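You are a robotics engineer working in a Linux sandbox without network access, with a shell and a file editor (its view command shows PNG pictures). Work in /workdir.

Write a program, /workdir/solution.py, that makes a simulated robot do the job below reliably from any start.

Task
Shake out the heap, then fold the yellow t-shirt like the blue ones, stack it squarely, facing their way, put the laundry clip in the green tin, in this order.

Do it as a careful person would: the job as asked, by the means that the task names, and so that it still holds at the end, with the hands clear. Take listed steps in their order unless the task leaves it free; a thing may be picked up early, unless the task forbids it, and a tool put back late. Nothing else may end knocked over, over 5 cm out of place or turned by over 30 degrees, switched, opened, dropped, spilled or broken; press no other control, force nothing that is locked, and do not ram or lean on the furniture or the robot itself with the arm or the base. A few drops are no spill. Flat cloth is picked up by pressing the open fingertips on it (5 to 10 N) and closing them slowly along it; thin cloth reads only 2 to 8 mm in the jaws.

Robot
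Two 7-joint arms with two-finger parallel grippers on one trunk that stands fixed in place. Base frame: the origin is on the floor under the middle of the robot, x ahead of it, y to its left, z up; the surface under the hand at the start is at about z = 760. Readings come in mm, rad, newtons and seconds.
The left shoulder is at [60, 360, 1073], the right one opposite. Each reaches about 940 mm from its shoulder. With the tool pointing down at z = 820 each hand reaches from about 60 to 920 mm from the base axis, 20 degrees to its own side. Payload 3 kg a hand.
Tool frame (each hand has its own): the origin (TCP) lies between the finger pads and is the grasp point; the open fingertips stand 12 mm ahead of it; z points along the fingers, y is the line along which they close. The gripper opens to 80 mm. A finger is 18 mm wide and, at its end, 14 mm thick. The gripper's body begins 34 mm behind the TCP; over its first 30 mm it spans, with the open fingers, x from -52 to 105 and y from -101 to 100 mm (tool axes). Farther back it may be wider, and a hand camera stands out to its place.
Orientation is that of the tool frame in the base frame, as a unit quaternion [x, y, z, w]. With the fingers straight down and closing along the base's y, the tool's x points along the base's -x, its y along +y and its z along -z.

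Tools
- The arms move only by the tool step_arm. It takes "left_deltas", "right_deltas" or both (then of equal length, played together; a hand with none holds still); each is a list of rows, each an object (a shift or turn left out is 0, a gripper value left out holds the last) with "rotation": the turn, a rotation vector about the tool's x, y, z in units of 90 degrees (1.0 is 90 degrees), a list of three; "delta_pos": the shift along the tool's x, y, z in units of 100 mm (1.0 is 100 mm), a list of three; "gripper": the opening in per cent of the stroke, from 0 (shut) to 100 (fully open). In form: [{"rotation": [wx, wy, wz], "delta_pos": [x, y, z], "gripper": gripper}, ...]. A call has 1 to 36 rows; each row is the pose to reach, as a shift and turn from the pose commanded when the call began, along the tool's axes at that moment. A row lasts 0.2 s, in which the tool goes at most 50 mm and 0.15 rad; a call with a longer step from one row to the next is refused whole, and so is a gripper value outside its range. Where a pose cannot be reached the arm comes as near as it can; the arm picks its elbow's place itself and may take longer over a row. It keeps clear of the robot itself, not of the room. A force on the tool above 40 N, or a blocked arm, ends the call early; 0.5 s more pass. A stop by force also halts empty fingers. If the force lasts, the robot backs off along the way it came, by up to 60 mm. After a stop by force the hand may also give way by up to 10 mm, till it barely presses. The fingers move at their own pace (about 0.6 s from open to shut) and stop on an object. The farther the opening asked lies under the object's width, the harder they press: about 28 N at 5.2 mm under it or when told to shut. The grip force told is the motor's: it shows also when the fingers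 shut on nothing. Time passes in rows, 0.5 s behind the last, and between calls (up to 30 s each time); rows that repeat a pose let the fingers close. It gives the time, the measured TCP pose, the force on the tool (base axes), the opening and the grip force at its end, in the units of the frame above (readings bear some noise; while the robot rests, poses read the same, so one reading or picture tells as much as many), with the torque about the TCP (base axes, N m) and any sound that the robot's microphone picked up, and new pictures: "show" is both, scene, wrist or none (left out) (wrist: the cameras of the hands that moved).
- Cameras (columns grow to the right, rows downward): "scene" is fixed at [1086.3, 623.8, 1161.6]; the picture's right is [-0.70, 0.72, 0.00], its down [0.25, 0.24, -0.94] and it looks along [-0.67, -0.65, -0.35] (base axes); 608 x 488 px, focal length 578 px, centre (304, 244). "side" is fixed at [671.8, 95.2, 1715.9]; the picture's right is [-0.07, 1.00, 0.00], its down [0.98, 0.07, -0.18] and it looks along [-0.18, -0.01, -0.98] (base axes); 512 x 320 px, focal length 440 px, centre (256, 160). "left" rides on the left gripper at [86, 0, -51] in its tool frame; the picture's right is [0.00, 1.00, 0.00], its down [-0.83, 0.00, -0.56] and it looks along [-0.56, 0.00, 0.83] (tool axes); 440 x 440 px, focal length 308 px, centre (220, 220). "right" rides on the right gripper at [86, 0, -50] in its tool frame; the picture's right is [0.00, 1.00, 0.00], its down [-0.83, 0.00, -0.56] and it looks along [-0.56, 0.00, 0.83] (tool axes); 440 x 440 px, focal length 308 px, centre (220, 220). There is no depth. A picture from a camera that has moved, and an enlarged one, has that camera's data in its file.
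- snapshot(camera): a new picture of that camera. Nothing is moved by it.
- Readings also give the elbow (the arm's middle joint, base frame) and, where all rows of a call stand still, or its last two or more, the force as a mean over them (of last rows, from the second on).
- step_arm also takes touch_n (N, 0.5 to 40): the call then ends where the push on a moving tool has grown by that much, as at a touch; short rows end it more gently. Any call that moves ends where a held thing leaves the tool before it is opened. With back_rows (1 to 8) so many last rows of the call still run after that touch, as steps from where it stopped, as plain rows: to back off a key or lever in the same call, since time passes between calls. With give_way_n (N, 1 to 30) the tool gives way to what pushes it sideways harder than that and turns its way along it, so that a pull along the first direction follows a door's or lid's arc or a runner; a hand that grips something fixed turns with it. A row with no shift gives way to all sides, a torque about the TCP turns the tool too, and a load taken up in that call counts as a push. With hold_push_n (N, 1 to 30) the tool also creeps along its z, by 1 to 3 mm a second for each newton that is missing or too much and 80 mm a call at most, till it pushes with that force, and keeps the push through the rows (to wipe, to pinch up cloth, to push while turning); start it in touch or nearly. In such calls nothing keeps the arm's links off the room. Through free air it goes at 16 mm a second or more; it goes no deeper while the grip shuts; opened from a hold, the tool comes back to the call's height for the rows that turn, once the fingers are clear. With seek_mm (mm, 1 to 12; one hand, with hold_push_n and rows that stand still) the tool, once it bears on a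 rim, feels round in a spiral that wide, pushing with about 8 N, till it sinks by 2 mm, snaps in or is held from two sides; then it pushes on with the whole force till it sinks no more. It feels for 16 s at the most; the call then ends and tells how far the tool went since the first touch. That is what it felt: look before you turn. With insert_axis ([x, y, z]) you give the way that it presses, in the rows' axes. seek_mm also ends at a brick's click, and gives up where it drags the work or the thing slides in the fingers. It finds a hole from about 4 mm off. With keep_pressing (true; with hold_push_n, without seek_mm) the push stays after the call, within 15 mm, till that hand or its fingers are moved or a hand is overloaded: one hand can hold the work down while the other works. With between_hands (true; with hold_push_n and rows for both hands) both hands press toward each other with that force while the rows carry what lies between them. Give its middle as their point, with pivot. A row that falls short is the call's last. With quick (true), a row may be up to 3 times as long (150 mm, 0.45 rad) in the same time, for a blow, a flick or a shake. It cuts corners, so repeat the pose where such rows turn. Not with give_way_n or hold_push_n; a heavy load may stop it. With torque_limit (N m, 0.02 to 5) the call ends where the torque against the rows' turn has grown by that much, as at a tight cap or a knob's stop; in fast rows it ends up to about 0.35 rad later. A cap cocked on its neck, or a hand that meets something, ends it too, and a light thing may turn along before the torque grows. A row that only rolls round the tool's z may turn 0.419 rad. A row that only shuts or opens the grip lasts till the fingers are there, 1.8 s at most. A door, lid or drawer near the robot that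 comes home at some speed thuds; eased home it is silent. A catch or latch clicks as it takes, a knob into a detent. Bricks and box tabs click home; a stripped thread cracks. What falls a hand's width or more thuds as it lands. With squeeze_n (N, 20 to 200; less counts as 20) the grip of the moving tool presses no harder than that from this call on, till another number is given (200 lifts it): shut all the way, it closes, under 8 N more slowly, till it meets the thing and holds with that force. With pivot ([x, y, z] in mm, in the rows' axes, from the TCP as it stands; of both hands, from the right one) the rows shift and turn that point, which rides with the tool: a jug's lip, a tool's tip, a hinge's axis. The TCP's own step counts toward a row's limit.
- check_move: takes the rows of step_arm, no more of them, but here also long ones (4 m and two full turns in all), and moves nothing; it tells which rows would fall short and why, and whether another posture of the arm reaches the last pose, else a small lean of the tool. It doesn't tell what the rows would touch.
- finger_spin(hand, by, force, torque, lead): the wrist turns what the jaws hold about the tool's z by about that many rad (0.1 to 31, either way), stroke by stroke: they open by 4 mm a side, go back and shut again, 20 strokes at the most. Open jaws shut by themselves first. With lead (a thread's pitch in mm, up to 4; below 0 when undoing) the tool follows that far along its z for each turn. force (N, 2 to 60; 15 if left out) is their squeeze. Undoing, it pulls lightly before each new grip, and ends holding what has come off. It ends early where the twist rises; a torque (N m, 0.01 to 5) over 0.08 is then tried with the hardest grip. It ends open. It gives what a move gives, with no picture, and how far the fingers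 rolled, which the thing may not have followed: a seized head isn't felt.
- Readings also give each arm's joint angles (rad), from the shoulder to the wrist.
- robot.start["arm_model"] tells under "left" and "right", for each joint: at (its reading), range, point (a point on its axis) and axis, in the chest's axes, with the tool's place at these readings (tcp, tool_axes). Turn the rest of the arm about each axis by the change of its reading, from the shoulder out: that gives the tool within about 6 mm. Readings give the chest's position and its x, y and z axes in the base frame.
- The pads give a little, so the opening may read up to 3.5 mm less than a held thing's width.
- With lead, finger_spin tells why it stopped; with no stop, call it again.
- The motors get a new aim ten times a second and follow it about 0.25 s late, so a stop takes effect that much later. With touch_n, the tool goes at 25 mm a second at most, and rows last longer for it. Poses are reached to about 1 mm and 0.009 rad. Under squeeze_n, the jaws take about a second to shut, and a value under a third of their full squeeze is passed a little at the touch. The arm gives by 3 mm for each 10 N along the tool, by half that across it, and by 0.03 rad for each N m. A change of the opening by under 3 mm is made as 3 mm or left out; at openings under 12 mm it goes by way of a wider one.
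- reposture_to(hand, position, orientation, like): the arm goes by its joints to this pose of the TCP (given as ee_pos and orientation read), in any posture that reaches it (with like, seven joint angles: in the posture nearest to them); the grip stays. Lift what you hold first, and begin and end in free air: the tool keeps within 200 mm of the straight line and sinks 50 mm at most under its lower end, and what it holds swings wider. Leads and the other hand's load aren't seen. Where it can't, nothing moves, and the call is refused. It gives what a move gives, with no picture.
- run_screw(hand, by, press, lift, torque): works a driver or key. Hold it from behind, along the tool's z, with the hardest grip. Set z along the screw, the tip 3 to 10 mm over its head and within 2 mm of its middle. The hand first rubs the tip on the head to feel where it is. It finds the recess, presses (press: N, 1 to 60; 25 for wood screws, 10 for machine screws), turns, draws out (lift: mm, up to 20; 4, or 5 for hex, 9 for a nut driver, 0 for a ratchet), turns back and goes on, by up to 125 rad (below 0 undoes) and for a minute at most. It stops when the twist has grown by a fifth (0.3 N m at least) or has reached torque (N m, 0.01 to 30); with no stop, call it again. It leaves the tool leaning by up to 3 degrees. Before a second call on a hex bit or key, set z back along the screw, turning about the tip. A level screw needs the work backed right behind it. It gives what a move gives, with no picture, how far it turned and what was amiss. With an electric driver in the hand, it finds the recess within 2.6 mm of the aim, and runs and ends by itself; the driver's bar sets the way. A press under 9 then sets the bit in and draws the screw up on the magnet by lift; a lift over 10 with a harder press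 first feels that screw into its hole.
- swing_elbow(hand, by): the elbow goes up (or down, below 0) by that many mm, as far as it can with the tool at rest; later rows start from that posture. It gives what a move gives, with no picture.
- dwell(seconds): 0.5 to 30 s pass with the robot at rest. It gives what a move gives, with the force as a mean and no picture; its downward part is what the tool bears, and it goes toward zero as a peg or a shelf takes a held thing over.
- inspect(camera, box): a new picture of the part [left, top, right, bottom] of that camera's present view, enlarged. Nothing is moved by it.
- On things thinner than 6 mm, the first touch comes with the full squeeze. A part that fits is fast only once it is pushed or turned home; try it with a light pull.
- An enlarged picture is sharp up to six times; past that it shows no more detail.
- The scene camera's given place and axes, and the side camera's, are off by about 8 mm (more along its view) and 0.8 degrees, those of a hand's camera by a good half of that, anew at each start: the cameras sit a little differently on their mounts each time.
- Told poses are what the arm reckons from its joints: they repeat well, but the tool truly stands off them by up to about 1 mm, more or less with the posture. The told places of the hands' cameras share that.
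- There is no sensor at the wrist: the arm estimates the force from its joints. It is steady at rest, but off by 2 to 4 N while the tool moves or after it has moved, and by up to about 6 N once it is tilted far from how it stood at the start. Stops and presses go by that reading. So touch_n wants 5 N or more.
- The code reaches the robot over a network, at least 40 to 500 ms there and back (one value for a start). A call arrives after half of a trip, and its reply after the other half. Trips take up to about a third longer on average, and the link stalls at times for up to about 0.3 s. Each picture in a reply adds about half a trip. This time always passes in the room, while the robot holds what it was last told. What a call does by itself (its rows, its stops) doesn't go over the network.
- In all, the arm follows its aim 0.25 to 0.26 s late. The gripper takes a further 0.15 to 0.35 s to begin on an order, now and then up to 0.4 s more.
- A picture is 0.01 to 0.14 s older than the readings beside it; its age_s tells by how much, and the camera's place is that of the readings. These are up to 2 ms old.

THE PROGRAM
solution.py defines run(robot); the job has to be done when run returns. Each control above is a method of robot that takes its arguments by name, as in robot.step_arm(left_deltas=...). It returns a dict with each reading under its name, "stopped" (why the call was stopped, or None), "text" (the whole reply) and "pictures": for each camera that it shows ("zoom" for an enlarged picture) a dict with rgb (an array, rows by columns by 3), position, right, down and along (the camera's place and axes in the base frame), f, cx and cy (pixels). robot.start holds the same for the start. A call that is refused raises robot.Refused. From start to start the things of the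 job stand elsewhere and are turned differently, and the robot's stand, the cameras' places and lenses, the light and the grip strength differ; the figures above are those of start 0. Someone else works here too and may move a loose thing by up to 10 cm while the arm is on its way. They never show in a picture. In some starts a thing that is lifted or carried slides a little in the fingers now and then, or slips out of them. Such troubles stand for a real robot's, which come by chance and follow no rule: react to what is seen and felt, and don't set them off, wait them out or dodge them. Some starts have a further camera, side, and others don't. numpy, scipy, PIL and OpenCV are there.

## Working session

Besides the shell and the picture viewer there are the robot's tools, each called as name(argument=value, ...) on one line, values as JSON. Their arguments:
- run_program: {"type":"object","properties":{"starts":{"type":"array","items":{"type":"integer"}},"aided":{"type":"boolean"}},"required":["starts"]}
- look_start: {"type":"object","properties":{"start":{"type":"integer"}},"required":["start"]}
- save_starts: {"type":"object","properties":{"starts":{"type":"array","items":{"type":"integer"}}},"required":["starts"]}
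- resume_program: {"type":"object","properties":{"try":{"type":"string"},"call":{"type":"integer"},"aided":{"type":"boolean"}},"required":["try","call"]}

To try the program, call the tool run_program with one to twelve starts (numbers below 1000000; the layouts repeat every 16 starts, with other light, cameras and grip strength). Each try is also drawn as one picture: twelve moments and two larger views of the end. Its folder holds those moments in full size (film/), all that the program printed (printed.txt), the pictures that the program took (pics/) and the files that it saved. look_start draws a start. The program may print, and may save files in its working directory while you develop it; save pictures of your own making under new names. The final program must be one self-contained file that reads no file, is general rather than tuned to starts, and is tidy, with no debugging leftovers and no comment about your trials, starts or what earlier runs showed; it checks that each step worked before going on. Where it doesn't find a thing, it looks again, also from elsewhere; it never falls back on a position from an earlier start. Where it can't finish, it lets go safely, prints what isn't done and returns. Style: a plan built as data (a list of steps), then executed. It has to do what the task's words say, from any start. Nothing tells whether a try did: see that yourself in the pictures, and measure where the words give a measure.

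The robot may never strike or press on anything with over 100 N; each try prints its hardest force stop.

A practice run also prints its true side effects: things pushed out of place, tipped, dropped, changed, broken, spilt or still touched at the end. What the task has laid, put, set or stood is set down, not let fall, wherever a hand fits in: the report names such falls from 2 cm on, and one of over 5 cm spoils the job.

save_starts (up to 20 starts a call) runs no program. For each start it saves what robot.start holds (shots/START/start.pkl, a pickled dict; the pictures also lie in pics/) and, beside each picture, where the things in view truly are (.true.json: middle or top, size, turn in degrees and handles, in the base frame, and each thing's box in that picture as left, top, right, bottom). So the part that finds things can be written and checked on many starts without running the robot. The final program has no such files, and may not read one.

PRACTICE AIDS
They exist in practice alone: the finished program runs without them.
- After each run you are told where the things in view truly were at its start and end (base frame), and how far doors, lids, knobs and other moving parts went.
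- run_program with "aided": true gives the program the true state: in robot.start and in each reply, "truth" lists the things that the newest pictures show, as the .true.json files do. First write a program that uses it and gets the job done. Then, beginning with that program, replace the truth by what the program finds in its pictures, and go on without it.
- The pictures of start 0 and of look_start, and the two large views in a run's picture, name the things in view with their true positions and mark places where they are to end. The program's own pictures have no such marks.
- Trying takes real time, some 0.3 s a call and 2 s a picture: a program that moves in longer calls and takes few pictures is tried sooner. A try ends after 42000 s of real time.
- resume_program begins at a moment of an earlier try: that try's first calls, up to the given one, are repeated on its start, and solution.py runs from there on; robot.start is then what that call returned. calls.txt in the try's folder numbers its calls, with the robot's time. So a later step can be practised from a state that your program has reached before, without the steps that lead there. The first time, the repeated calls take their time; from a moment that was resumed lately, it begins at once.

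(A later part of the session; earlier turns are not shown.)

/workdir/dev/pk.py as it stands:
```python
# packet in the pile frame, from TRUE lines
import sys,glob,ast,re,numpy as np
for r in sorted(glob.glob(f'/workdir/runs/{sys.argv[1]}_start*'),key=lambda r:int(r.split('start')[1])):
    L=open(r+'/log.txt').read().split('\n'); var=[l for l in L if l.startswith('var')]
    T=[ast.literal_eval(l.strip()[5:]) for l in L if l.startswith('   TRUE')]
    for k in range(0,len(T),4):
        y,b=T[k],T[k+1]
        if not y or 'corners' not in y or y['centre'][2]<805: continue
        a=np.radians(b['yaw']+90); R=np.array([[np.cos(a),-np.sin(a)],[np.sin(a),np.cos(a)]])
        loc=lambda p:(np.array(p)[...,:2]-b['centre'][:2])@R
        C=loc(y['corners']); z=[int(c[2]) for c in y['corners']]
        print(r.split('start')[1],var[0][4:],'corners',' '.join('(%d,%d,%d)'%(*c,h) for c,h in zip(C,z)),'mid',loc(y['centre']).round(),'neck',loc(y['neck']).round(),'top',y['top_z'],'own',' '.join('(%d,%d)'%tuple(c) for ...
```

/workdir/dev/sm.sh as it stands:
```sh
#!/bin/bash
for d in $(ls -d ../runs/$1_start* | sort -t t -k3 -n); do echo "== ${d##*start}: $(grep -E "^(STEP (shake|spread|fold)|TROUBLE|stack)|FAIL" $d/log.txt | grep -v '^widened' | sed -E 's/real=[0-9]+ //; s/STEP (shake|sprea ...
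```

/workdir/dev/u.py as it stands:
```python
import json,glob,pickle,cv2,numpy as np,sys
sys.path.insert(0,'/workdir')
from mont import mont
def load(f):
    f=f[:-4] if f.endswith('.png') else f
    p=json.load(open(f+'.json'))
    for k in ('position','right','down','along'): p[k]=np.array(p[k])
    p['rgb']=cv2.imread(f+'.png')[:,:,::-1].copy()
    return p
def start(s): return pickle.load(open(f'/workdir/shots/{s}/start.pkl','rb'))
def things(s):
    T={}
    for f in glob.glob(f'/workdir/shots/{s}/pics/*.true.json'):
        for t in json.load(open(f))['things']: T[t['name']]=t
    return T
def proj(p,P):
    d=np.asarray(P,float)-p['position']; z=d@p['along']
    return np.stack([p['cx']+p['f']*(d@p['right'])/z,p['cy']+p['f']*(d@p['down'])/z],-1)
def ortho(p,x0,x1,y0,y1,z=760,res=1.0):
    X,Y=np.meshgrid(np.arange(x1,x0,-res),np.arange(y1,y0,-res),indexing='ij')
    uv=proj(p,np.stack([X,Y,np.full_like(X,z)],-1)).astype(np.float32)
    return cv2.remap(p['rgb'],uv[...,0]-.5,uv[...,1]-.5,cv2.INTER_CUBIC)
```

run_program(starts=[17,19,27,30,50,52,55,56,57,58,60,63], aided=true)

```text
start 17: the program ran to its end; ended at 219 s after 98 calls; force stops 0; side effects: tee tray was pushed out of place; tee tin was pushed out of place; picture: runs/028_start17/film.png
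truly, at the start (base frame, mm): yellow t-shirt middle [707.0, 103.0, 793.0], its own corners (two of the hem, then the upper outer ends) [[645.0, 103.0, 762.0], [700.0, 110.0, 761.0], [739.0, 9.0, 761.0], [664.0, 175.0, 761.0]], the middle of its top edge [796.0, 83.0, 762.0], 19% lying open; laundry clip middle [634.0, 349.0, 768.0], turned 124.0 degrees; tee tin top [623.0, 522.0, 764.0], turned -101.0 degrees; shallow wicker basket middle [684.0, -263.0, 790.0], turned -92.0 degrees; cup of rice middle [940.0, -30.0, 786.0], turned 0.0 degrees; green tin middle [623.0, 522.0, 775.0], turned -101.0 degrees; walnut middle [898.0, -159.0, 783.0], turned -150.0 degrees; walnut middle [898.0, -201.0, 783.0], turned -30.0 degrees; nut bowl middle [910.0, -180.0, 781.0], turned 0.0 degrees
truly, at the end (base frame, mm): yellow t-shirt middle [684.0, 348.0, 817.0], its own corners (two of the hem, then the upper outer ends) [[758.0, 362.0, 807.0], [768.0, 361.0, 808.0], [717.0, 399.0, 814.0], [705.0, 318.0, 806.0]], the middle of its top edge [802.0, 363.0, 807.0], 28% lying open; laundry clip middle [632.0, 748.0, 768.0], turned 177.0 degrees; tee tin top [633.0, 617.0, 764.0], turned -101.0 degrees; folded blue t-shirt middle [701.0, 344.0, 795.0], turned -80.0 degrees; folded blue t-shirt middle [701.0, 343.0, 774.0], turned -82.0 degrees; flat wooden tray middle [678.0, 337.0, 764.0], turned -80.0 degrees; shallow wicker basket middle [684.0, -263.0, 790.0], turned -92.0 degrees; green tin middle [633.0, 617.0, 775.0], turned -101.0 degrees
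truly, parts that move: nutcracker lever turns from -7 (shut) to 100 (open) degrees: 100 at the start, 100 to 100 on the way, 100 at the end
cut short

start 19: the program ran to its end; ended at 218 s after 86 calls; force stops 0; side effects: tee tray was pushed out of place; picture: runs/028_start19/film.png
truly, at the start (base frame, mm): yellow t-shirt middle [703.0, 97.0, 793.0], its own corners (two of the hem, then the upper outer ends) [[765.0, 97.0, 762.0], [710.0, 90.0, 761.0], [671.0, 191.0, 761.0], [746.0, 25.0, 761.0]], the middle of its top edge [614.0, 117.0, 762.0], 20% lying open; laundry clip middle [633.0, 417.0, 768.0], turned -175.0 degrees; tee tin top [644.0, 549.0, 764.0], turned -97.0 degrees; green tin middle [644.0, 549.0, 775.0], turned -97.0 degrees
truly, at the end (base frame, mm): yellow t-shirt middle [688.0, 271.0, 818.0], its own corners (two of the hem, then the upper outer ends) [[758.0, 270.0, 807.0], [798.0, 264.0, 807.0], [714.0, 315.0, 814.0], [689.0, 246.0, 807.0]], the middle of its top edge [797.0, 296.0, 810.0], 27% lying open; laundry clip middle [639.0, 713.0, 768.0], turned -177.0 degrees; tee tin top [645.0, 585.0, 764.0], turned -97.0 degrees; folded blue t-shirt middle [699.0, 268.0, 795.0], turned -79.0 degrees; folded blue t-shirt middle [705.0, 268.0, 774.0], turned -82.0 degrees; flat wooden tray middle [685.0, 260.0, 764.0], turned -80.0 degrees; shallow wicker basket middle [684.0, -270.0, 790.0], turned -92.0 degrees; cup of rice middle [940.0, -30.0, 786.0], turned 0.0 degrees
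truly, parts that move: nutcracker lever turns from -7 (shut) to 100 (open) degrees: 100 at the start, 100 to 100 on the way, 100 at the end
cut short

start 27: the program ran to its end; ended at 224 s after 85 calls; force stops 0; side effects: tee tin was pushed out of place; tee tray was pushed out of place; picture: runs/028_start27/film.png
truly, at the start (base frame, mm): yellow t-shirt middle [703.0, -3.0, 793.0], its own corners (two of the hem, then the upper outer ends) [[765.0, -3.0, 762.0], [710.0, -10.0, 761.0], [671.0, 91.0, 761.0], [746.0, -75.0, 761.0]], the middle of its top edge [614.0, 17.0, 762.0], 20% lying open; laundry clip middle [649.0, 250.0, 768.0], turned -60.0 degrees; tee tin top [636.0, 411.0, 764.0], turned -86.0 degrees; green tin middle [636.0, 411.0, 775.0], turned -86.0 degrees; folded blue t-shirt middle [834.0, 318.0, 795.0], turned -84.0 degrees; folded blue t-shirt middle [848.0, 315.0, 774.0], turned -87.0 degrees; flat wooden tray middle [841.0, 316.0, 764.0], turned -86.0 degrees
truly, at the end (base frame, mm): yellow t-shirt middle [692.0, 261.0, 818.0], its own corners (two of the hem, then the upper outer ends) [[778.0, 286.0, 807.0], [750.0, 230.0, 820.0], [719.0, 287.0, 815.0], [714.0, 235.0, 807.0]], the middle of its top edge [803.0, 278.0, 809.0], 29% lying open; laundry clip middle [643.0, 663.0, 768.0], turned 4.0 degrees; tee tin top [632.0, 530.0, 764.0], turned -86.0 degrees; folded blue t-shirt middle [700.0, 259.0, 795.0], turned -78.0 degrees; folded blue t-shirt middle [705.0, 258.0, 774.0], turned -81.0 degrees; flat wooden tray middle [690.0, 253.0, 764.0], turned -80.0 degrees; shallow wicker basket middle [700.0, -382.0, 790.0], turned -90.0 degrees; green tin middle [632.0, 530.0, 775.0], turned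 -86.0 degrees
truly, parts that move: nutcracker lever turns from -7 (shut) to 100 (open) degrees: 100 at the start, 100 to 100 on the way, 100 at the end
cut short

start 30: the program ran to its end; ended at 204 s after 85 calls; force stops 0; side effects: tee tray was pushed out of place; tee tin was pushed out of place; picture: runs/028_start30/film.png
truly, at the start (base frame, mm): yellow t-shirt middle [703.0, -3.0, 793.0], its own corners (two of the hem, then the upper outer ends) [[765.0, -3.0, 762.0], [710.0, -10.0, 761.0], [671.0, 91.0, 761.0], [746.0, -75.0, 761.0]], the middle of its top edge [614.0, 17.0, 762.0], 20% lying open; laundry clip middle [624.0, 270.0, 768.0], turned 92.0 degrees; tee tin top [619.0, 437.0, 764.0], turned -88.0 degrees; green tin middle [619.0, 437.0, 775.0], turned -88.0 degrees; folded blue t-shirt middle [835.0, 322.0, 795.0], turned -84.0 degrees; shallow wicker basket middle [694.0, -363.0, 790.0], turned -86.0 degrees; folded blue t-shirt middle [849.0, 319.0, 774.0], turned -87.0 degrees; flat wooden tray middle [842.0, 320.0, 764.0], turned -85.0 degrees; cup of rice middle [940.0, -130.0, 786.0], turned 0.0 degrees
truly, at the end (base frame, mm): yellow t-shirt middle [680.0, 254.0, 817.0], its own corners (two of the hem, then the upper outer ends) [[750.0, 266.0, 807.0], [786.0, 242.0, 807.0], [715.0, 292.0, 821.0], [666.0, 239.0, 807.0]], the middle of its top edge [792.0, 274.0, 810.0], 29% lying open; laundry clip middle [628.0, 660.0, 768.0], turned -178.0 degrees; tee tin top [618.0, 531.0, 764.0], turned -88.0 degrees; folded blue t-shirt middle [689.0, 253.0, 795.0], turned -78.0 degrees; folded blue t-shirt middle [694.0, 253.0, 774.0], turned -81.0 degrees; flat wooden tray middle [678.0, 247.0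, 764.0], turned -80.0 degrees; shallow wicker basket middle [694.0, -363.0, 790.0], turned -86.0 degrees; green tin middle [618.0, 531.0, 775.0], turned -88.0 degrees
truly, parts that move: nutcracker lever turns from -7 (shut) to 100 (open) degrees: 100 at the start, 100 to 100 on the way, 100 at the end
cut short

start 50: the program ran to its end; ended at 382 s after 141 calls; force stops 0; side effects: tee tin was pushed out of place; child tee is still touched; picture: runs/028_start50/film.png
truly, at the start (base frame, mm): yellow t-shirt middle [703.0, 97.0, 793.0], its own corners (two of the hem, then the upper outer ends) [[765.0, 97.0, 762.0], [710.0, 90.0, 761.0], [671.0, 191.0, 761.0], [746.0, 25.0, 761.0]], the middle of its top edge [614.0, 117.0, 762.0], 20% lying open; laundry clip middle [600.0, 375.0, 768.0], turned 159.0 degrees; tee tin top [632.0, 501.0, 764.0], turned -82.0 degrees; green tin middle [632.0, 501.0, 775.0], turned -82.0 degrees; shallow wicker basket middle [689.0, -286.0, 790.0], turned -87.0 degrees
truly, at the end (base frame, mm): yellow t-shirt middle [748.0, 57.0, 770.0], its own corners (two of the hem, then the upper outer ends) [[593.0, 215.0, 762.0], [817.0, 249.0, 763.0], [731.0, 23.0, 767.0], [600.0, -102.0, 761.0]], the middle of its top edge [833.0, -72.0, 799.0], 58% lying open; laundry clip middle [641.0, 715.0, 768.0], turned 179.0 degrees; tee tin top [625.0, 583.0, 764.0], turned -82.0 degrees; cup of rice middle [940.0, -30.0, 786.0], turned 0.0 degrees; walnut middle [898.0, -159.0, 783.0], turned -150.0 degrees; nut bowl middle [910.0, -180.0, 781.0], turned 0.0 degrees; walnut middle [898.0, -201.0, 783.0], turned -30.0 degrees; walnut middle [934.0, -180.0, 783.0], turned 90.0 degrees; shallow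 wicker basket middle [689.0, -286.0, 790.0], turned -87.0 degrees; cream jug middle [1100.0, -120.0, 832.0], turned -160.0 degrees; nutcracker middle [985.0, -350.0, 799.0], turned -90.0 degrees; folded blue t-shirt middle [861.0, 383.0, 795.0], turned -95.0 degrees; folded blue t-shirt middle [871.0, 369.0, 774.0], turned -98.0 degrees; flat wooden tray middle [868.0, 379.0, 764.0], turned -96.0 degrees
cut short

start 52: the program ran to its end; ended at 226 s after 93 calls; force stops 0; side effects: tee tin was pushed out of place; tee tray was pushed out of place; picture: runs/028_start52/film.png
truly, at the start (base frame, mm): yellow t-shirt middle [703.0, 147.0, 793.0], its own corners (two of the hem, then the upper outer ends) [[765.0, 147.0, 762.0], [710.0, 140.0, 761.0], [671.0, 241.0, 761.0], [746.0, 75.0, 761.0]], the middle of its top edge [614.0, 167.0, 762.0], 20% lying open; laundry clip middle [599.0, 377.0, 768.0], turned 18.0 degrees; tee tin top [625.0, 527.0, 764.0], turned -99.0 degrees; green tin middle [625.0, 527.0, 775.0], turned -99.0 degrees; shallow wicker basket middle [681.0, -227.0, 790.0], turned -90.0 degrees; cup of rice middle [940.0, 20.0, 786.0], turned 0.0 degrees; walnut middle [898.0, -109.0, 783.0], turned -150.0 degrees; walnut middle [898.0, -151.0, 783.0], turned -30.0 degrees
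truly, at the end (base frame, mm): yellow t-shirt middle [682.0, 304.0, 818.0], its own corners (two of the hem, then the upper outer ends) [[756.0, 304.0, 807.0], [799.0, 304.0, 807.0], [716.0, 343.0, 814.0], [686.0, 286.0, 807.0]], the middle of its top edge [790.0, 320.0, 811.0], 26% lying open; laundry clip middle [621.0, 762.0, 768.0], turned 3.0 degrees; tee tin top [636.0, 632.0, 764.0], turned -98.0 degrees; folded blue t-shirt middle [691.0, 307.0, 795.0], turned -80.0 degrees; folded blue t-shirt middle [693.0, 306.0, 774.0], turned -82.0 degrees; flat wooden tray middle [672.0, 298.0, 764.0], turned -81.0 degrees; shallow wicker basket middle [680.0, -232.0, 790.0], turned -91.0 degrees; cup of rice middle [940.0, 20.0, 786.0], turned 0.0 degrees
truly, parts that move: nutcracker lever turns from -7 (shut) to 100 (open) degrees: 100 at the start, 100 to 100 on the way, 100 at the end
cut short

start 55: the program ran to its end; ended at 213 s after 87 calls; force stops 0; side effects: tee tray was pushed out of place; tee tin was pushed out of place; picture: runs/028_start55/film.png
truly, at the start (base frame, mm): yellow t-shirt middle [703.0, 97.0, 793.0], its own corners (two of the hem, then the upper outer ends) [[765.0, 97.0, 762.0], [710.0, 90.0, 761.0], [671.0, 191.0, 761.0], [746.0, 25.0, 761.0]], the middle of its top edge [614.0, 117.0, 762.0], 20% lying open; laundry clip middle [608.0, 394.0, 768.0], turned -72.0 degrees; tee tin top [640.0, 515.0, 764.0], turned -86.0 degrees; green tin middle [640.0, 515.0, 775.0], turned -86.0 degrees; folded blue t-shirt middle [851.0, 383.0, 795.0], turned -100.0 degrees; folded blue t-shirt middle [859.0, 369.0, 774.0], turned -103.0 degrees; flat wooden tray middle [857.0, 379.0, 764.0], turned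 -101.0 degrees
truly, at the end (base frame, mm): yellow t-shirt middle [695.0, 251.0, 819.0], its own corners (two of the hem, then the upper outer ends) [[783.0, 261.0, 807.0], [807.0, 248.0, 807.0], [724.0, 278.0, 819.0], [709.0, 213.0, 807.0]], the middle of its top edge [800.0, 269.0, 812.0], 27% lying open; laundry clip middle [644.0, 714.0, 768.0], turned -1.0 degrees; tee tin top [638.0, 583.0, 764.0], turned -86.0 degrees; folded blue t-shirt middle [704.0, 242.0, 795.0], turned -80.0 degrees; folded blue t-shirt middle [707.0, 242.0, 774.0], turned -82.0 degrees; flat wooden tray middle [689.0, 235.0, 764.0], turned -80.0 degrees; shallow wicker basket middle [686.0, -294.0, 790.0], turned -88.0 degrees; cup of rice middle [940.0, -30.0, 786.0], turned 0.0 degrees
cut short

start 56: the program ran to its end; ended at 193 s after 85 calls; force stops 0; side effects: tee tin was pushed out of place; tee tray was pushed out of place; picture: runs/028_start56/film.png
truly, at the start (base frame, mm): yellow t-shirt middle [703.0, -3.0, 793.0], its own corners (two of the hem, then the upper outer ends) [[765.0, -3.0, 762.0], [710.0, -10.0, 761.0], [671.0, 91.0, 761.0], [746.0, -75.0, 761.0]], the middle of its top edge [614.0, 17.0, 762.0], 20% lying open; laundry clip middle [635.0, 252.0, 768.0], turned -72.0 degrees; tee tin top [620.0, 398.0, 764.0], turned -93.0 degrees; green tin middle [620.0, 398.0, 775.0], turned -93.0 degrees; folded blue t-shirt middle [836.0, 279.0, 795.0], turned -92.0 degrees
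truly, at the end (base frame, mm): yellow t-shirt middle [702.0, 246.0, 818.0], its own corners (two of the hem, then the upper outer ends) [[786.0, 256.0, 807.0], [788.0, 252.0, 808.0], [715.0, 246.0, 815.0], [712.0, 229.0, 807.0]], the middle of its top edge [813.0, 256.0, 809.0], 27% lying open; laundry clip middle [641.0, 660.0, 768.0], turned 0.0 degrees; tee tin top [623.0, 531.0, 764.0], turned -92.0 degrees; folded blue t-shirt middle [706.0, 245.0, 795.0], turned -83.0 degrees; folded blue t-shirt middle [712.0, 242.0, 774.0], turned -85.0 degrees; flat wooden tray middle [690.0, 239.0, 764.0], turned -84.0 degrees; shallow wicker basket middle [686.0, -345.0, 790.0], turned -91.0 degrees; green tin middle [623.0, 531.0, 775.0], turned -92.0 degrees
cut short

start 57: the program ran to its end; ended at 257 s after 92 calls; force stops 0; side effects: tee tray was pushed out of place; tee tin was pushed out of place; picture: runs/028_start57/film.png
truly, at the start (base frame, mm): yellow t-shirt middle [703.0, -103.0, 793.0], its own corners (two of the hem, then the upper outer ends) [[765.0, -103.0, 762.0], [710.0, -110.0, 761.0], [671.0, -9.0, 761.0], [746.0, -175.0, 761.0]], the middle of its top edge [614.0, -83.0, 762.0], 20% lying open; laundry clip middle [600.0, 187.0, 768.0], turned -81.0 degrees; tee tin top [621.0, 321.0, 764.0], turned -96.0 degrees; green tin middle [621.0, 321.0, 775.0], turned -96.0 degrees
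truly, at the end (base frame, mm): yellow t-shirt middle [681.0, 261.0, 817.0], its own corners (two of the hem, then the upper outer ends) [[764.0, 279.0, 807.0], [768.0, 262.0, 807.0], [726.0, 287.0, 817.0], [699.0, 225.0, 807.0]], the middle of its top edge [792.0, 281.0, 810.0], 28% lying open; laundry clip middle [632.0, 660.0, 768.0], turned 2.0 degrees; folded blue t-shirt middle [693.0, 257.0, 795.0], turned -80.0 degrees; folded blue t-shirt middle [700.0, 257.0, 774.0], turned -83.0 degrees; flat wooden tray middle [678.0, 252.0, 764.0], turned -82.0 degrees; green tin middle [632.0, 529.0, 775.0], turned -96.0 degrees; shallow wicker basket middle [694.0, -465.0, 790.0], turned -87.0 degrees
cut short

start 58: the program ran to its end; ended at 232 s after 86 calls; force stops 0; side effects: tee tray was pushed out of place; tee tin was pushed out of place; picture: runs/028_start58/film.png
truly, at the start (base frame, mm): yellow t-shirt middle [707.0, 103.0, 793.0], its own corners (two of the hem, then the upper outer ends) [[645.0, 103.0, 762.0], [700.0, 110.0, 761.0], [739.0, 9.0, 761.0], [664.0, 175.0, 761.0]], the middle of its top edge [796.0, 83.0, 762.0], 19% lying open; laundry clip middle [642.0, 338.0, 768.0], turned -153.0 degrees; tee tin top [630.0, 487.0, 764.0], turned -84.0 degrees; shallow wicker basket middle [691.0, -242.0, 790.0], turned -85.0 degrees; green tin middle [630.0, 487.0, 775.0], turned -84.0 degrees; cup of rice middle [940.0, -30.0, 786.0], turned 0.0 degrees; walnut middle [898.0, -159.0, 783.0], turned -150.0 degrees; walnut middle [898.0, -201.0, 783.0], turned -30.0 degrees
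truly, at the end (base frame, mm): yellow t-shirt middle [684.0, 308.0, 819.0], its own corners (two of the hem, then the upper outer ends) [[763.0, 350.0, 807.0], [771.0, 330.0, 807.0], [727.0, 341.0, 813.0], [680.0, 284.0, 807.0]], the middle of its top edge [790.0, 325.0, 809.0], 26% lying open; laundry clip middle [634.0, 706.0, 768.0], turned -177.0 degrees; tee tin top [625.0, 577.0, 764.0], turned -85.0 degrees; folded blue t-shirt middle [691.0, 305.0, 795.0], turned -79.0 degrees; folded blue t-shirt middle [695.0, 304.0, 774.0], turned -82.0 degrees; flat wooden tray middle [679.0, 299.0, 764.0], turned -80.0 degrees; shallow wicker basket middle [688.0, -256.0, 790.0], turned -87.0 degrees; green tin middle [625.0, 577.0, 775.0], turned -85.0 degrees
truly, parts that move: nutcracker lever turns from -7 (shut) to 100 (open) degrees: 100 at the start, 100 to 100 on the way, 100 at the end
cut short

start 60: the program ran to its end; ended at 197 s after 86 calls; force stops 0; side effects: tee tin was pushed out of place; tee tray was pushed out of place; picture: runs/028_start60/film.png
truly, at the start (base frame, mm): yellow t-shirt middle [707.0, 3.0, 793.0], its own corners (two of the hem, then the upper outer ends) [[645.0, 3.0, 762.0], [700.0, 10.0, 761.0], [739.0, -91.0, 761.0], [664.0, 75.0, 761.0]], the middle of its top edge [796.0, -17.0, 762.0], 19% lying open; laundry clip middle [620.0, 243.0, 768.0], turned 95.0 degrees; tee tin top [629.0, 415.0, 764.0], turned -94.0 degrees; green tin middle [629.0, 415.0, 775.0], turned -94.0 degrees
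truly, at the end (base frame, mm): yellow t-shirt middle [700.0, 246.0, 817.0], its own corners (two of the hem, then the upper outer ends) [[784.0, 267.0, 807.0], [806.0, 254.0, 807.0], [740.0, 276.0, 815.0], [704.0, 210.0, 806.0]], the middle of its top edge [809.0, 265.0, 811.0], 28% lying open; laundry clip middle [646.0, 659.0, 768.0], turned -177.0 degrees; tee tin top [634.0, 530.0, 764.0], turned -94.0 degrees; folded blue t-shirt middle [706.0, 241.0, 795.0], turned -81.0 degrees; folded blue t-shirt middle [711.0, 241.0, 774.0], turned -83.0 degrees; flat wooden tray middle [693.0, 237.0, 764.0], turned -81.0 degrees; shallow wicker basket middle [688.0, -389.0, 790.0], turned -88.0 degrees; green tin middle [634.0, 530.0, 775.0], turned -94.0 degrees
truly, parts that move: nutcracker lever turns from -7 (shut) to 100 (open) degrees: 100 at the start, 100 to 100 on the way, 100 at the end
cut short

start 63: the program ran to its end; ended at 237 s after 93 calls; force stops 0; side effects: tee tin was pushed out of place; tee tray was pushed out of place; picture: runs/028_start63/film.png
truly, at the start (base frame, mm): yellow t-shirt middle [707.0, -97.0, 793.0], its own corners (two of the hem, then the upper outer ends) [[645.0, -97.0, 762.0], [700.0, -90.0, 761.0], [739.0, -191.0, 761.0], [664.0, -25.0, 761.0]], the middle of its top edge [796.0, -117.0, 762.0], 19% lying open; laundry clip middle [600.0, 171.0, 768.0], turned -88.0 degrees; tee tin top [671.0, 296.0, 764.0], turned -100.0 degrees; green tin middle [671.0, 296.0, 775.0], turned -100.0 degrees; cup of rice middle [940.0, -230.0, 786.0], turned 0.0 degrees
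truly, at the end (base frame, mm): yellow t-shirt middle [686.0, 264.0, 818.0], its own corners (two of the hem, then the upper outer ends) [[770.0, 294.0, 807.0], [765.0, 284.0, 811.0], [719.0, 301.0, 815.0], [706.0, 236.0, 806.0]], the middle of its top edge [800.0, 277.0, 807.0], 29% lying open; laundry clip middle [638.0, 658.0, 768.0], turned 2.0 degrees; folded blue t-shirt middle [697.0, 260.0, 795.0], turned -79.0 degrees; folded blue t-shirt middle [704.0, 260.0, 774.0], turned -82.0 degrees; flat wooden tray middle [685.0, 257.0, 764.0], turned -81.0 degrees; green tin middle [675.0, 529.0, 775.0], turned -99.0 degrees; shallow wicker basket middle [682.0, -474.0, 790.0], turned -92.0 degrees
truly, parts that move: nutcracker lever turns from -7 (shut) to 100 (open) degrees: 100 at the start, 100 to 100 on the way, 100 at the end
cut short
```

```bash
cd /workdir/dev; ./sm.sh 028 | cut -c1-700; python3 pk.py 028 | awk 'NR%2==0' | cut -c1-190; python3 t28.py 028 | sed 's/ n .*beyond/ beyond/'
```

```text
== 17: #shake|#spread|# across|# onto the pile|stack [-12.3   6.4   0.4   5.4] size [226.  178.2] [12.7 -0.9] fill 0.936 (([10.2,-0.1]),1)|stack [-11.3   5.9  -0.2   5.7] size [224.5 179. ] [11.1 -0.2] fill 0.940 (([10.2,-1.1]),0)|
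== 19: #shake|#spread|# across|# onto the pile|stack [-11.    7.8   3.5   2.7] size [227.1 175.3] [14.5 -5.1] fill 0.906 (([9.2,1.7]),3)|stack [-8.2  8.6  2.7  2.7] size [223.6 174.5] [11.  -5.9] fill 0.927 (([7.2,2.6]),4)|
== 27: #shake|#spread|# across|# onto the pile|stack [0.1 3.3 3.1 9.4] size [210.9 182.5] [3. 6.] fill 0.960 (([14.5,-0.8]),-1)|stack [ 0.1  1.4  2.6 10.3] size [210.5 185.3] [2.6 8.9] fill 0.956 (([12.9, 0.4]),-2)|
== 30: #shake|#spread|# across|# onto the pile|stack [-6.7 -1.2  5.9  5.9] size [218.9 183.2] [12.6  7.1] fill 0.929 (([11.1,-7.6]),4)|stack [-5.1 -3.5  4.3  6.3] size [215.7 185.9] [9.4 9.8] fill 0.938 (([ 9.6,-6.8]),3)|
== 50: #shake|#spread|# across|! the left hand holds no cloth|#shake|#shake|over FAIL t=162.2 L [640,58,936] 40.0 [1,-2,2] R [806,-63,821] 5.1 [1,-1,0] |! a hand did not get where it was sent|#shake|#shake|! the right hand holds no cloth|#shake|#shake|#shake|#shake|#shake|#shake|#shake|
== 52: #shake|#spread|# across|# onto the pile|stack [-5.2  1.2  1.7 -7.4] size [218.3 170.6] [ 6.9 -8.6] fill 0.924 (([ 9.4,-5.1]),0)|stack [-4.6  0.2  1.4 -2.2] size [217.4 176.9] [ 6.  -2.4] fill 0.913 (([ 9.1,-6.1]),1)|
== 55: #shake|#spread|# across|# onto the pile|! again ['right']|stack [ 0.8 12.3  2.4 11. ] size [215.5 178.8] [ 1.6 -1.4] fill 0.932 (([9.7,6.5]),0)|stack [ 3.7 10.3  1.2 11.7] size [211.4 181.6] [-2.4  1.4] fill 0.940 (([9.7,7.1]),0)|
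== 56: #shake|#spread|# across|# onto the pile|stack [ 0.3  6.6  8.5 -2.6] size [215.2 167.1] [ 8.2 -9.1] fill 0.943 (([19.1,-1.8]),0)|stack [ 0.6  4.2  6.2 -1. ] size [212.5 171. ] [ 5.6 -5.3] fill 0.953 (([17.1,-1.1]),0)|
== 57: #shake|#spread|# across|# onto the pile|stack [-8.2  6.9 -1.   8.1] size [218.6 181.6] [7.1 1.2] fill 0.939 (([11.3, 5.1]),0)|stack [-6.4  5.3 -1.2  8.2] size [216.7 183.3] [5.2 3. ] fill 0.942 (([11.3, 5.1]),0)|
== 58: #shake|#spread|# across|# onto the pile|stack [6.9 4.1 2.4 2.2] size [208.3 179. ] [-4.4 -1.9] fill 0.930 (([17.2,-2.2]),2)|stack [5.7 2.1 1.7 3.3] size [208.8 182.1] [-3.9  1.2] fill 0.937 (([17.2,-2.7]),2)|
== 60: #shake|#spread|# across|# onto the pile|stack [-2.   3.7  6.3  4.9] size [219.5 179.8] [8.3 1.2] fill 0.953 (([10.5, 2.6]),2)|stack [-1.7  3.1  5.   5.8] size [217.9 181.3] [6.7 2.8] fill 0.955 (([8.5,3.4]),2)|
== 63: #shake|#spread|# across|# onto the pile|stack [-6.7  3.7  3.7  5.1] size [217.5 177.5] [10.4  1.3] fill 0.944 (([14.5,-0.6]),-1)|stack [-6.3  1.2  2.7  5.1] size [216.1 180. ] [9.  3.9] fill 0.949 (([14.5,-0.5]),-1)|
17 10287 corners (89,100,811) (-121,87,831) (-112,-81,822) (101,-73,830) mid [-16.   7.] neck [103.   1.] top 836.0 own (59,7) (68,5) (25,51) (0,-26)
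19 7804 corners (88,96,814) (-116,83,831) (-98,-79,815) (96,-79,818) mid [-10.   5.] neck [102.   9.] top 840.0 own (58,-9) (96,-22) (23,43) (-14,-19)
27 9495 corners (94,97,813) (-96,105,821) (-110,-74,827) (97,-86,823) mid [-7.  4.] neck [105.  -3.] top 841.0 own (81,10) (42,-38) (24,23) (8,-26)
30 11405 corners (92,85,826) (-114,94,825) (-101,-80,819) (91,-98,818) mid [-9.  3.] neck [105.  -1.] top 838.0 own (62,0) (92,-30) (33,32) (-25,-8)
52 10393 corners (91,79,814) (-115,80,821) (-102,-80,811) (108,-77,814) mid [-9. -1.] neck [100.  -4.] top 839.0 own (63,-14) (105,-21) (30,31) (-8,-19)
55 9968 corners (91,95,831) (-87,104,823) (-103,-69,816) (106,-68,819) mid [-7. 10.] neck [99. 10.] top 841.0 own (81,4) (102,-11) (25,31) (0,-29)
56 9502 corners (95,93,811) (-102,86,828) (-104,-77,818) (107,-78,814) mid [-4.  1.] neck [108.  -2.] top 840.0 own (80,1) (82,-3) (9,0) (4,-16)
57 9584 corners (89,104,811) (-109,90,823) (-113,-74,821) (95,-78,821) mid [-11.   6.] neck [102.   6.] top 838.0 own (73,9) (74,-8) (37,23) (0,-32)
58 10680 corners (85,97,812) (-108,71,808) (-102,-77,817) (100,-88,818) mid [-6.  4.] neck [101.   1.] top 851.0 own (79,30) (83,9) (42,28) (-14,-18)
60 9116 corners (92,96,817) (-114,91,824) (-98,-81,821) (94,-86,820) mid [-5.  6.] neck [105.   8.] top 836.0 own (81,13) (100,-2) (39,29) (-6,-30)
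63 11342 corners (96,96,814) (-115,88,825) (-111,-79,823) (97,-83,825) mid [-10.   6.] neck [104.  -3.] top 838.0 own (78,19) (71,10) (29,36) (4,-25)
17 beyond (near far right left) [14.  2. -4.  7.] size 234 x 185 vs 218 x 182 fill 0.91
19 beyond (near far right left) [11.  6. -6.  5.] size 232 x 180 vs 214 x 181 fill 0.88
27 beyond (near far right left) [ 3.  5. -0. 13.] size 218 x 190 vs 210 x 177 fill 0.92
30 beyond (near far right left) [9. 8. 6. 9.] size 228 x 194 vs 211 x 180 fill 0.90
50 only 0
52 beyond (near far right left) [7. 5. 2. 2.] size 230 x 186 vs 218 x 183 fill 0.88
55 beyond (near far right left) [-0.  5. -8. 12.] size 218 x 183 vs 214 x 179 fill 0.90
56 beyond (near far right left) [ 2.  9. -2.  2.] size 220 x 177 vs 209 x 178 fill 0.92
57 beyond (near far right left) [ 9.  2. -5. 10.] size 227 x 190 vs 216 x 184 fill 0.91
58 beyond (near far right left) [-2.  4. -1.  6.] size 218 x 188 vs 217 x 183 fill 0.90
60 beyond (near far right left) [ 5.  8. -1.  6.] size 224 x 184 vs 211 x 178 fill 0.92
63 beyond (near far right left) [10.  5.  1.  6.] size 225 x 186 vs 210 x 178 fill 0.92
```

View /workdir/pics/a.png

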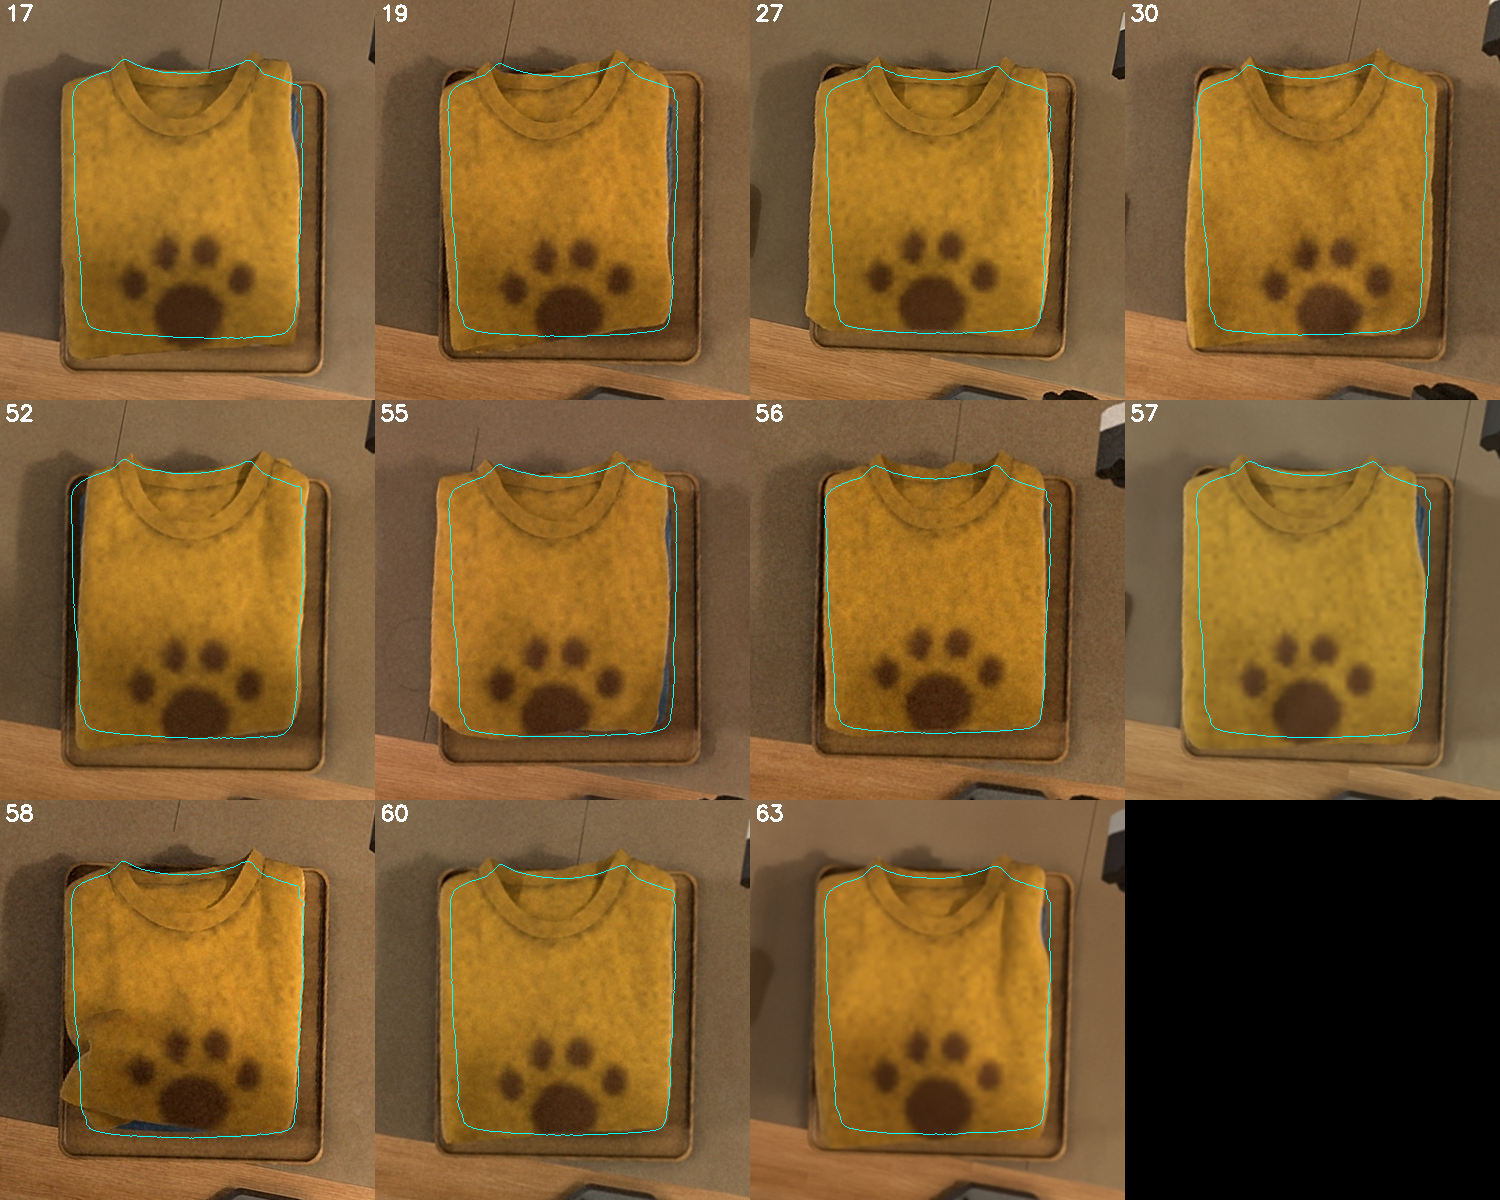

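```bash
cd /workdir/dev; cat t27.py; grep -nE "^(STEP|TROUBLE|hem|pinch|shaken|widened|trail|turned|hang)|FAIL|left the" ../runs/028_start50/log.txt | sed -E 's/real=[0-9]+ //; s/Place\(centre=array//g; s/ +/ /g' | cut -c1-150 | sed -n '8,140p'; python3 t27.py 028 50
```

```text
import sys,re,ast,numpy as np
run=sys.argv[1]
for s in sys.argv[2:]:
    print('==',s); L=open(f'/workdir/runs/{run}_start{s}/log.txt').read().split('\n'); step=''; out=''
    for i,l in enumerate(L):
        if l.startswith('STEP') and 'again' not in l:
            step=l
            if 'shake' in l or 'spread' in l: print(out); out=''; print('  ',l)
        if l.startswith('TROUBLE') and 'again' not in l: out+=' !'+l[8:50]
        if 'shake out' not in step: continue
        m=re.match(r'(shaken|trail)\s+t=([\d.]+).*L (\[.*?\]) (\S+) .* R (\[.*?\]) (\S+)',l)
        if m:
            o=re.match(r'\s+own (\[\[.*\]\]) neck (\[.*?\]) open (\S+)',L[i+1])
            if not o: continue
            P=np.array(ast.literal_eval(o.group(1))+[ast.literal_eval(o.group(2))]); N=['H1','H2','S1','S2','N']
            l_,r_=np.array(ast.literal_eval(m.group(3))),np.array(ast.literal_eval(m.group(5)))
            if m.group(1)=='shaken':
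                if out: print(out)
                def near(h):
                    d=np.linalg.norm(P-h,axis=1); k=np.argsort(d); return ' '.join('%s:%d'%(N[j],d[j]) for j in k[:2] if d[j]<130 or j==k[0])
                out='  t=%3.0f span %3d L(%s|%s) R(%s|%s)'%(float(m.group(2)),l_[1]-r_[1],near(l_),m.group(4),near(r_),m.group(6))
            else:
                mid=(l_[1]+r_[1])/2; k=np.argsort(P[:,0])
                out+=' open %s near: '%o.group(3)+' '.join('%s(%d,%d)'%(N[j],P[j,0],P[j,1]-mid) for j in k[:3] if P[j,0]<720)
        if l.startswith('hem'): out+=' hem %.0f%s'%(float(l.split()[-2]),l.split()[-1][0])
        if l.startswith('STEP shake again'): out+=' ->'+l.split()[-1][0]
    print(out)
77:pinched t=50.8 L [662, 165, 778] 4.4 [0, -2, 8] R [758, 13, 776] 7.0 [0, 1, 8] 
80:hang t=53.3 L [520, 151, 1167] 3.7 [0, -2, 1] R [519, -30, 1165] 6.6 [0, -1, -2] 
83:widened t=58.0 L [520, 250, 1171] 3.7 [0, -3, 0] R [519, -127, 1171] 6.6 [0, 0, 0] 
89:shaken t=61.1 L [521, 250, 1169] 3.7 [1, -1, 0] R [520, -128, 1169] 6.6 [0, 0, 0] 
92:trail t=64.5 L [765, 249, 900] 3.7 [1, -3, 1] R [766, -126, 902] 6.6 [1, 0, 0] 
104:hem ([613. , 19.2, 0. ]), yaw=4.888400948124755) 305.1098162957069 True
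108:STEP spread the shirt face up
112:hem ([614.1, 20.2, 0. ]), yaw=4.856603933943177) 307.1025887224007 True
113:pinch {'left': ([634.5, 158. , 0. ]), yaw=-85.14339606605682), 'right': ([ 657.5, -112.1, 0. ]), yaw=94.85660393394318)} {'left': 0, 'right': -7}
117:pinched t=86.0 L [635, 157, 775] 7.7 [0, -1, 6] R [659, -112, 776] 4.0 [-1, -1, 8] 
120:hang t=89.4 L [501, 191, 1206] 3.5 [1, -3, 1] R [499, -70, 1206] 3.7 [-1, 0, 0] 
123:shaken t=91.9 L [499, 190, 1211] 3.5 [2, -2, 0] R [498, -67, 1211] 3.7 [0, 0, 0] 
126:trail t=95.5 L [765, 190, 919] 3.5 [2, -1, 0] R [765, -68, 920] 4.0 [0, 1, 0] 
147:STEP fold the shirt across
158:pinch {'left': ([696.6, 195.9, 0. ]), yaw=-89.0), 'right': ([701.4, -74.1, 0. ]), yaw=91.0)} {'left': 0, 'right': -7}
162:pinched t=116.2 L [698, 196, 775] 7.5 [0, -2, 7] R [702, -74, 776] 3.5 [-1, -1, 7] 
165:hang t=118.3 L [656, 196, 1056] 0.0 [1, -2, 1] R [656, -75, 1055] 3.5 [-1, 1, -1] 
168:shaken t=119.8 L [657, 196, 1061] 0.0 [0, -2, 1] R [657, -73, 1061] 3.5 [1, 0, -1] 
171:TROUBLE the left hand holds no cloth
184:STEP shake out the heap
188:pinch {'left': ([620. , 221.2, 0. ]), yaw=-90.0), 'right': ([776. , -38.8, 0. ]), yaw=80.0)} {'left': 10, 'right': -7}
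192:pinched t=142.4 L [620, 221, 775] 2.4 [0, -1, 7] R [778, -37, 782] 6.8 [0, -1, 7] 
195:hang t=145.0 L [520, 212, 1167] 2.4 [1, -1, 0] R [519, -91, 1162] 5.1 [0, -2, -2] 
198:widened t=147.2 L [520, 250, 1170] 2.4 [0, -2, 1] R [520, -127, 1172] 5.1 [0, 1, -1] 
204:shaken t=150.9 L [520, 249, 1169] 2.4 [0, -2, 2] R [521, -127, 1171] 5.1 [-1, 0, 0] 
207:trail t=153.8 L [765, 250, 899] 2.4 [0, -2, 0] R [766, -128, 900] 5.1 [0, 0, -1] 
219:hem ([751. , 31.2, 0. ]), yaw=-2.800279168037946) 368.4399544023422 False
220:STEP shake again left
221:pinch {'left': ([648. , 21.2, 0. ]), yaw=-70.0)} {'left': 10}
222:over FAIL t=162.2 L [640, 58, 936] 40.0 [1, -2, 2] R [806, -63, 821] 5.1 [1, -1, 0] 
226:TROUBLE a hand did not get where it was sent
230:STEP shake out the heap
234:pinch {'left': ([771.9, 223.9, 0. ]), yaw=-90.0), 'right': ([ 797.9, -110.1, 0. ]), yaw=80.0)} {'left': 1, 'right': -7}
238:pinched t=177.7 L [772, 224, 776] 2.2 [2, -2, 6] R [799, -109, 779] 4.8 [0, 0, 7] 
241:hang t=181.1 L [523, 229, 1167] 2.2 [-1, 0, 2] R [519, -107, 1165] 4.4 [-1, 1, -1] 
244:widened t=183.4 L [519, 251, 1170] 2.2 [1, -1, 0] R [520, -127, 1170] 4.4 [1, 2, 0] 
250:shaken t=187.1 L [520, 250, 1170] 2.2 [1, -1, 1] R [521, -128, 1171] 4.4 [0, 0, -1] 
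253:trail t=189.9 L [766, 248, 899] 2.2 [0, -2, 1] R [766, -129, 900] 4.4 [-1, 0, -1] 
265:hem ([676. , -56.8, 0. ]), yaw=30.465544919459887) 236.67699507979225 True
266:STEP shake again left
267:pinch {'left': ([650. , 45.2, 0. ]), yaw=-80.0)} {'left': 10}
271:pinched t=206.0 L [652, 45, 776] 4.0 [0, 0, 6] R [806, -63, 822] 4.4 [-1, 0, 1] 
274:hang t=208.4 L [523, 155, 1166] 3.7 [0, -1, 0] R [521, -33, 1168] 4.4 [1, 1, -2] 
277:widened FAIL t=212.3 L [521, 236, 1172] 3.7 [1, -2, 1] R [520, -114, 1172] 0.0 [0, 2, 0] stopped in row 7 (right hand): the held thing left the to
280: ! stopped in row 7 (right hand): the held thing left the tool; the commanded pose is now the measured one
281:TROUBLE the right hand holds no cloth
294:STEP shake out the heap
298:pinch {'left': ([770. , 173.2, 0. ]), yaw=-100.0), 'right': ([586. , -38.8, 0. ]), yaw=130.0)} {'left': 10, 'right': 10}
302:pinched t=231.3 L [771, 173, 776] 4.6 [2, -2, 7] R [587, -38, 778] 3.7 [0, 0, 7] 
305:hang t=234.6 L [523, 202, 1166] 4.4 [-1, -2, 1] R [520, -81, 1164] 3.5 [-1, 0, 0] 
308:widened FAIL t=236.8 L [520, 224, 1171] 4.4 [1, -7, 1] R [519, -102, 1170] 3.5 [0, 6, -1] stopped in row 3 (left hand): the force on the tool chan
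314:shaken t=239.7 L [518, 216, 1173] 4.4 [0, -5, 1] R [518, -94, 1174] 3.5 [0, 1, 0] 
317:trail t=242.4 L [767, 216, 898] 4.4 [0, -5, 1] R [769, -94, 900] 3.5 [-2, 2, 0] 
329:hem ([655. , 20.2, 0. ]), yaw=9.524667971789995) 302.16551755618974 False
330:STEP shake again right
331:pinch {'right': ([644. , -46.8, 0. ]), yaw=90.0)} {'right': -7}
335:pinched t=258.4 L [803, 188, 818] 4.4 [1, 0, 2] R [645, -46, 776] 3.7 [0, -2, 7] 
338:hang t=260.9 L [523, 204, 1169] 4.6 [3, -2, -1] R [519, -82, 1164] 2.9 [2, -1, -1] 
341:widened t=263.5 L [520, 249, 1173] 4.4 [0, -4, 1] R [519, -127, 1171] 2.9 [0, 3, 0] 
347:shaken t=266.4 L [519, 249, 1172] 4.6 [-1, -3, 1] R [519, -127, 1173] 2.9 [0, 2, 0] 
350:trail t=269.1 L [765, 248, 896] 4.4 [0, -4, 0] R [768, -127, 898] 2.9 [-1, 1, 0] 
362:hem ([599. , 74.2, 0. ]), yaw=-5.257809168954694) 327.37745799000885 False
363:STEP shake again right
364:pinch {'right': ([616. , -86.8, 0. ]), yaw=90.0)} {'right': -7}
368:pinched t=284.5 L [805, 187, 820] 4.4 [1, -3, 1] R [617, -87, 776] 3.7 [1, 1, 7] 
371:hang t=287.0 L [523, 229, 1171] 4.6 [1, -1, 0] R [519, -107, 1166] 3.7 [0, 0, -2] 
374:widened t=288.6 L [520, 249, 1173] 4.6 [0, -3, 1] R [519, -127, 1170] 3.7 [-1, 0, -1] 
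380:shaken t=292.4 L [520, 250, 1171] 4.6 [0, -3, 1] R [520, -127, 1170] 3.7 [0, 0, 0] 
383:trail t=295.3 L [764, 248, 898] 4.6 [0, -2, 0] R [766, -126, 900] 3.7 [0, 0, -2] 
395:hem ([680. , 61.2, 0. ]), yaw=10.124671655397819) 341.3151036798694 False
396:STEP shake again left
397:pinch {'left': ([634. , 113.2, 0. ]), yaw=-80.0)} {'left': 10}
401:pinched t=306.7 L [635, 113, 778] 2.4 [2, -1, 7] R [806, -64, 823] 3.7 [1, 0, -2] 
404:hang t=309.9 L [523, 182, 1168] 2.4 [2, -1, 2] R [521, -62, 1169] 3.7 [0, 1, -1] 
407:widened t=313.4 L [521, 249, 1171] 2.4 [1, -7, 1] R [520, -127, 1170] 3.7 [0, 5, 0] 
413:shaken t=316.4 L [519, 249, 1172] 2.4 [0, -6, 2] R [519, -126, 1171] 3.7 [1, 3, 0] 
416:trail t=319.1 L [765, 247, 899] 2.4 [1, -5, 1] R [767, -126, 900] 3.7 [-1, 5, 0] 
428:hem ([583. , 118.2, 0. ]), yaw=-8.942753948409717) 398.84834210511644 False
429:STEP shake again left
430:pinch {'left': ([594. , 227.2, 0. ]), yaw=-50.0)} {'left': 10}
434:pinched t=335.1 L [595, 228, 777] 3.3 [1, 0, 7] R [806, -65, 821] 3.7 [0, 0, 0] 
437:hang t=338.3 L [523, 228, 1166] 3.1 [0, -2, 2] R [519, -109, 1170] 3.7 [-1, 0, 0] 
440:widened t=340.7 L [519, 251, 1171] 3.1 [1, -1, 1] R [519, -128, 1170] 3.7 [1, 0, 0] 
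446:shaken t=344.4 L [520, 250, 1170] 3.1 [1, -2, 0] R [520, -128, 1170] 3.7 [0, 0, 0] 
449:trail t=347.3 L [763, 250, 898] 3.1 [1, -2, 0] R [766, -128, 900] 3.7 [0, 1, -1] 
461:hem ([648. , 54.2, 0. ]), yaw=21.93388504106305) 321.2537937519182 False
462:STEP shake again right
463:pinch {'right': ([654. , -6.8, 0. ]), yaw=50.0)} {'right': 10}
467:pinched t=363.8 L [805, 187, 822] 3.1 [-1, -1, 1] R [655, -5, 776] 3.5 [0, -2, 8] 
470:hang t=367.0 L [523, 183, 1172] 3.1 [1, -2, 1] R [519, -62, 1164] 3.5 [0, 0, 0] 
473:widened t=370.4 L [522, 249, 1170] 3.1 [1, -6, 1] R [520, -126, 1170] 3.5 [0, 4, -2] 
479:shaken t=373.3 L [520, 249, 1172] 3.1 [1, -5, 1] R [519, -126, 1173] 3.5 [-1, 3, 1] 
482:trail t=376.0 L [766, 248, 900] 3.1 [1, -4, 2] R [767, -126, 901] 3.5 [1, 3, -1] 
494:hem ([590. , 50.2, 0. ]), yaw=3.7888898778846567) 302.66152712229547 False
495:STEP shake again left
496:pinch {'left': ([612. , 199.2, 0. ]), yaw=-90.0)} {'left': 10}
== 50

   STEP shake out the heap
  t= 61 span 378 L(S1:27|3.7) R(S2:33|6.6) open 0.42 near: H2(597,116) H1(619,-194) hem 305T
   STEP spread the shirt face up
 !the left hand holds no cloth
   STEP shake out the heap
  t=151 span 376 L(S1:21|2.4) R(S2:119|5.1) open 0.21 near: H2(641,-31) H1(711,-186) hem 368F ->l !a hand did not get where it was sent
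   STEP shake out the heap
  t=187 span 378 L(S1:26|2.2) R(H1:71 S2:97|4.4) open 0.29 near: H2(611,-6) N(700,-1) S2(703,-174) hem 237T ->l !the right hand holds no cloth
   STEP shake out the heap
  t=240 span 310 L(H2:19|4.4) R(S2:156|3.5) open 0.38 near: S1(622,109) N(639,-129) hem 302F ->r
  t=266 span 376 L(H2:21|4.6) R(N:92|2.9) open 0.42 near: S2(584,-149) H1(613,181) hem 327F ->r
  t=292 span 377 L(H2:21|4.6) R(S2:20|3.7) open 0.33 near: H1(604,62) S1(645,167) N(664,-89) hem 341F ->l
  t=316 span 375 L(H1:32|2.4) R(S2:23|3.7) open 0.61 near: S1(559,-18) H2(615,254) N(639,-161) hem 399F ->l
  t=344 span 378 L(H2:85|3.1) R(S2:22|3.7) open 0.4 near: S1(580,141) H1(619,44) N(674,-100) hem 321F ->r
  t=373 span 375 L(H2:87|3.1) R(N:40|3.5) open 0.46 near: H1(593,154) S2(600,-163) hem 303F ->l
```

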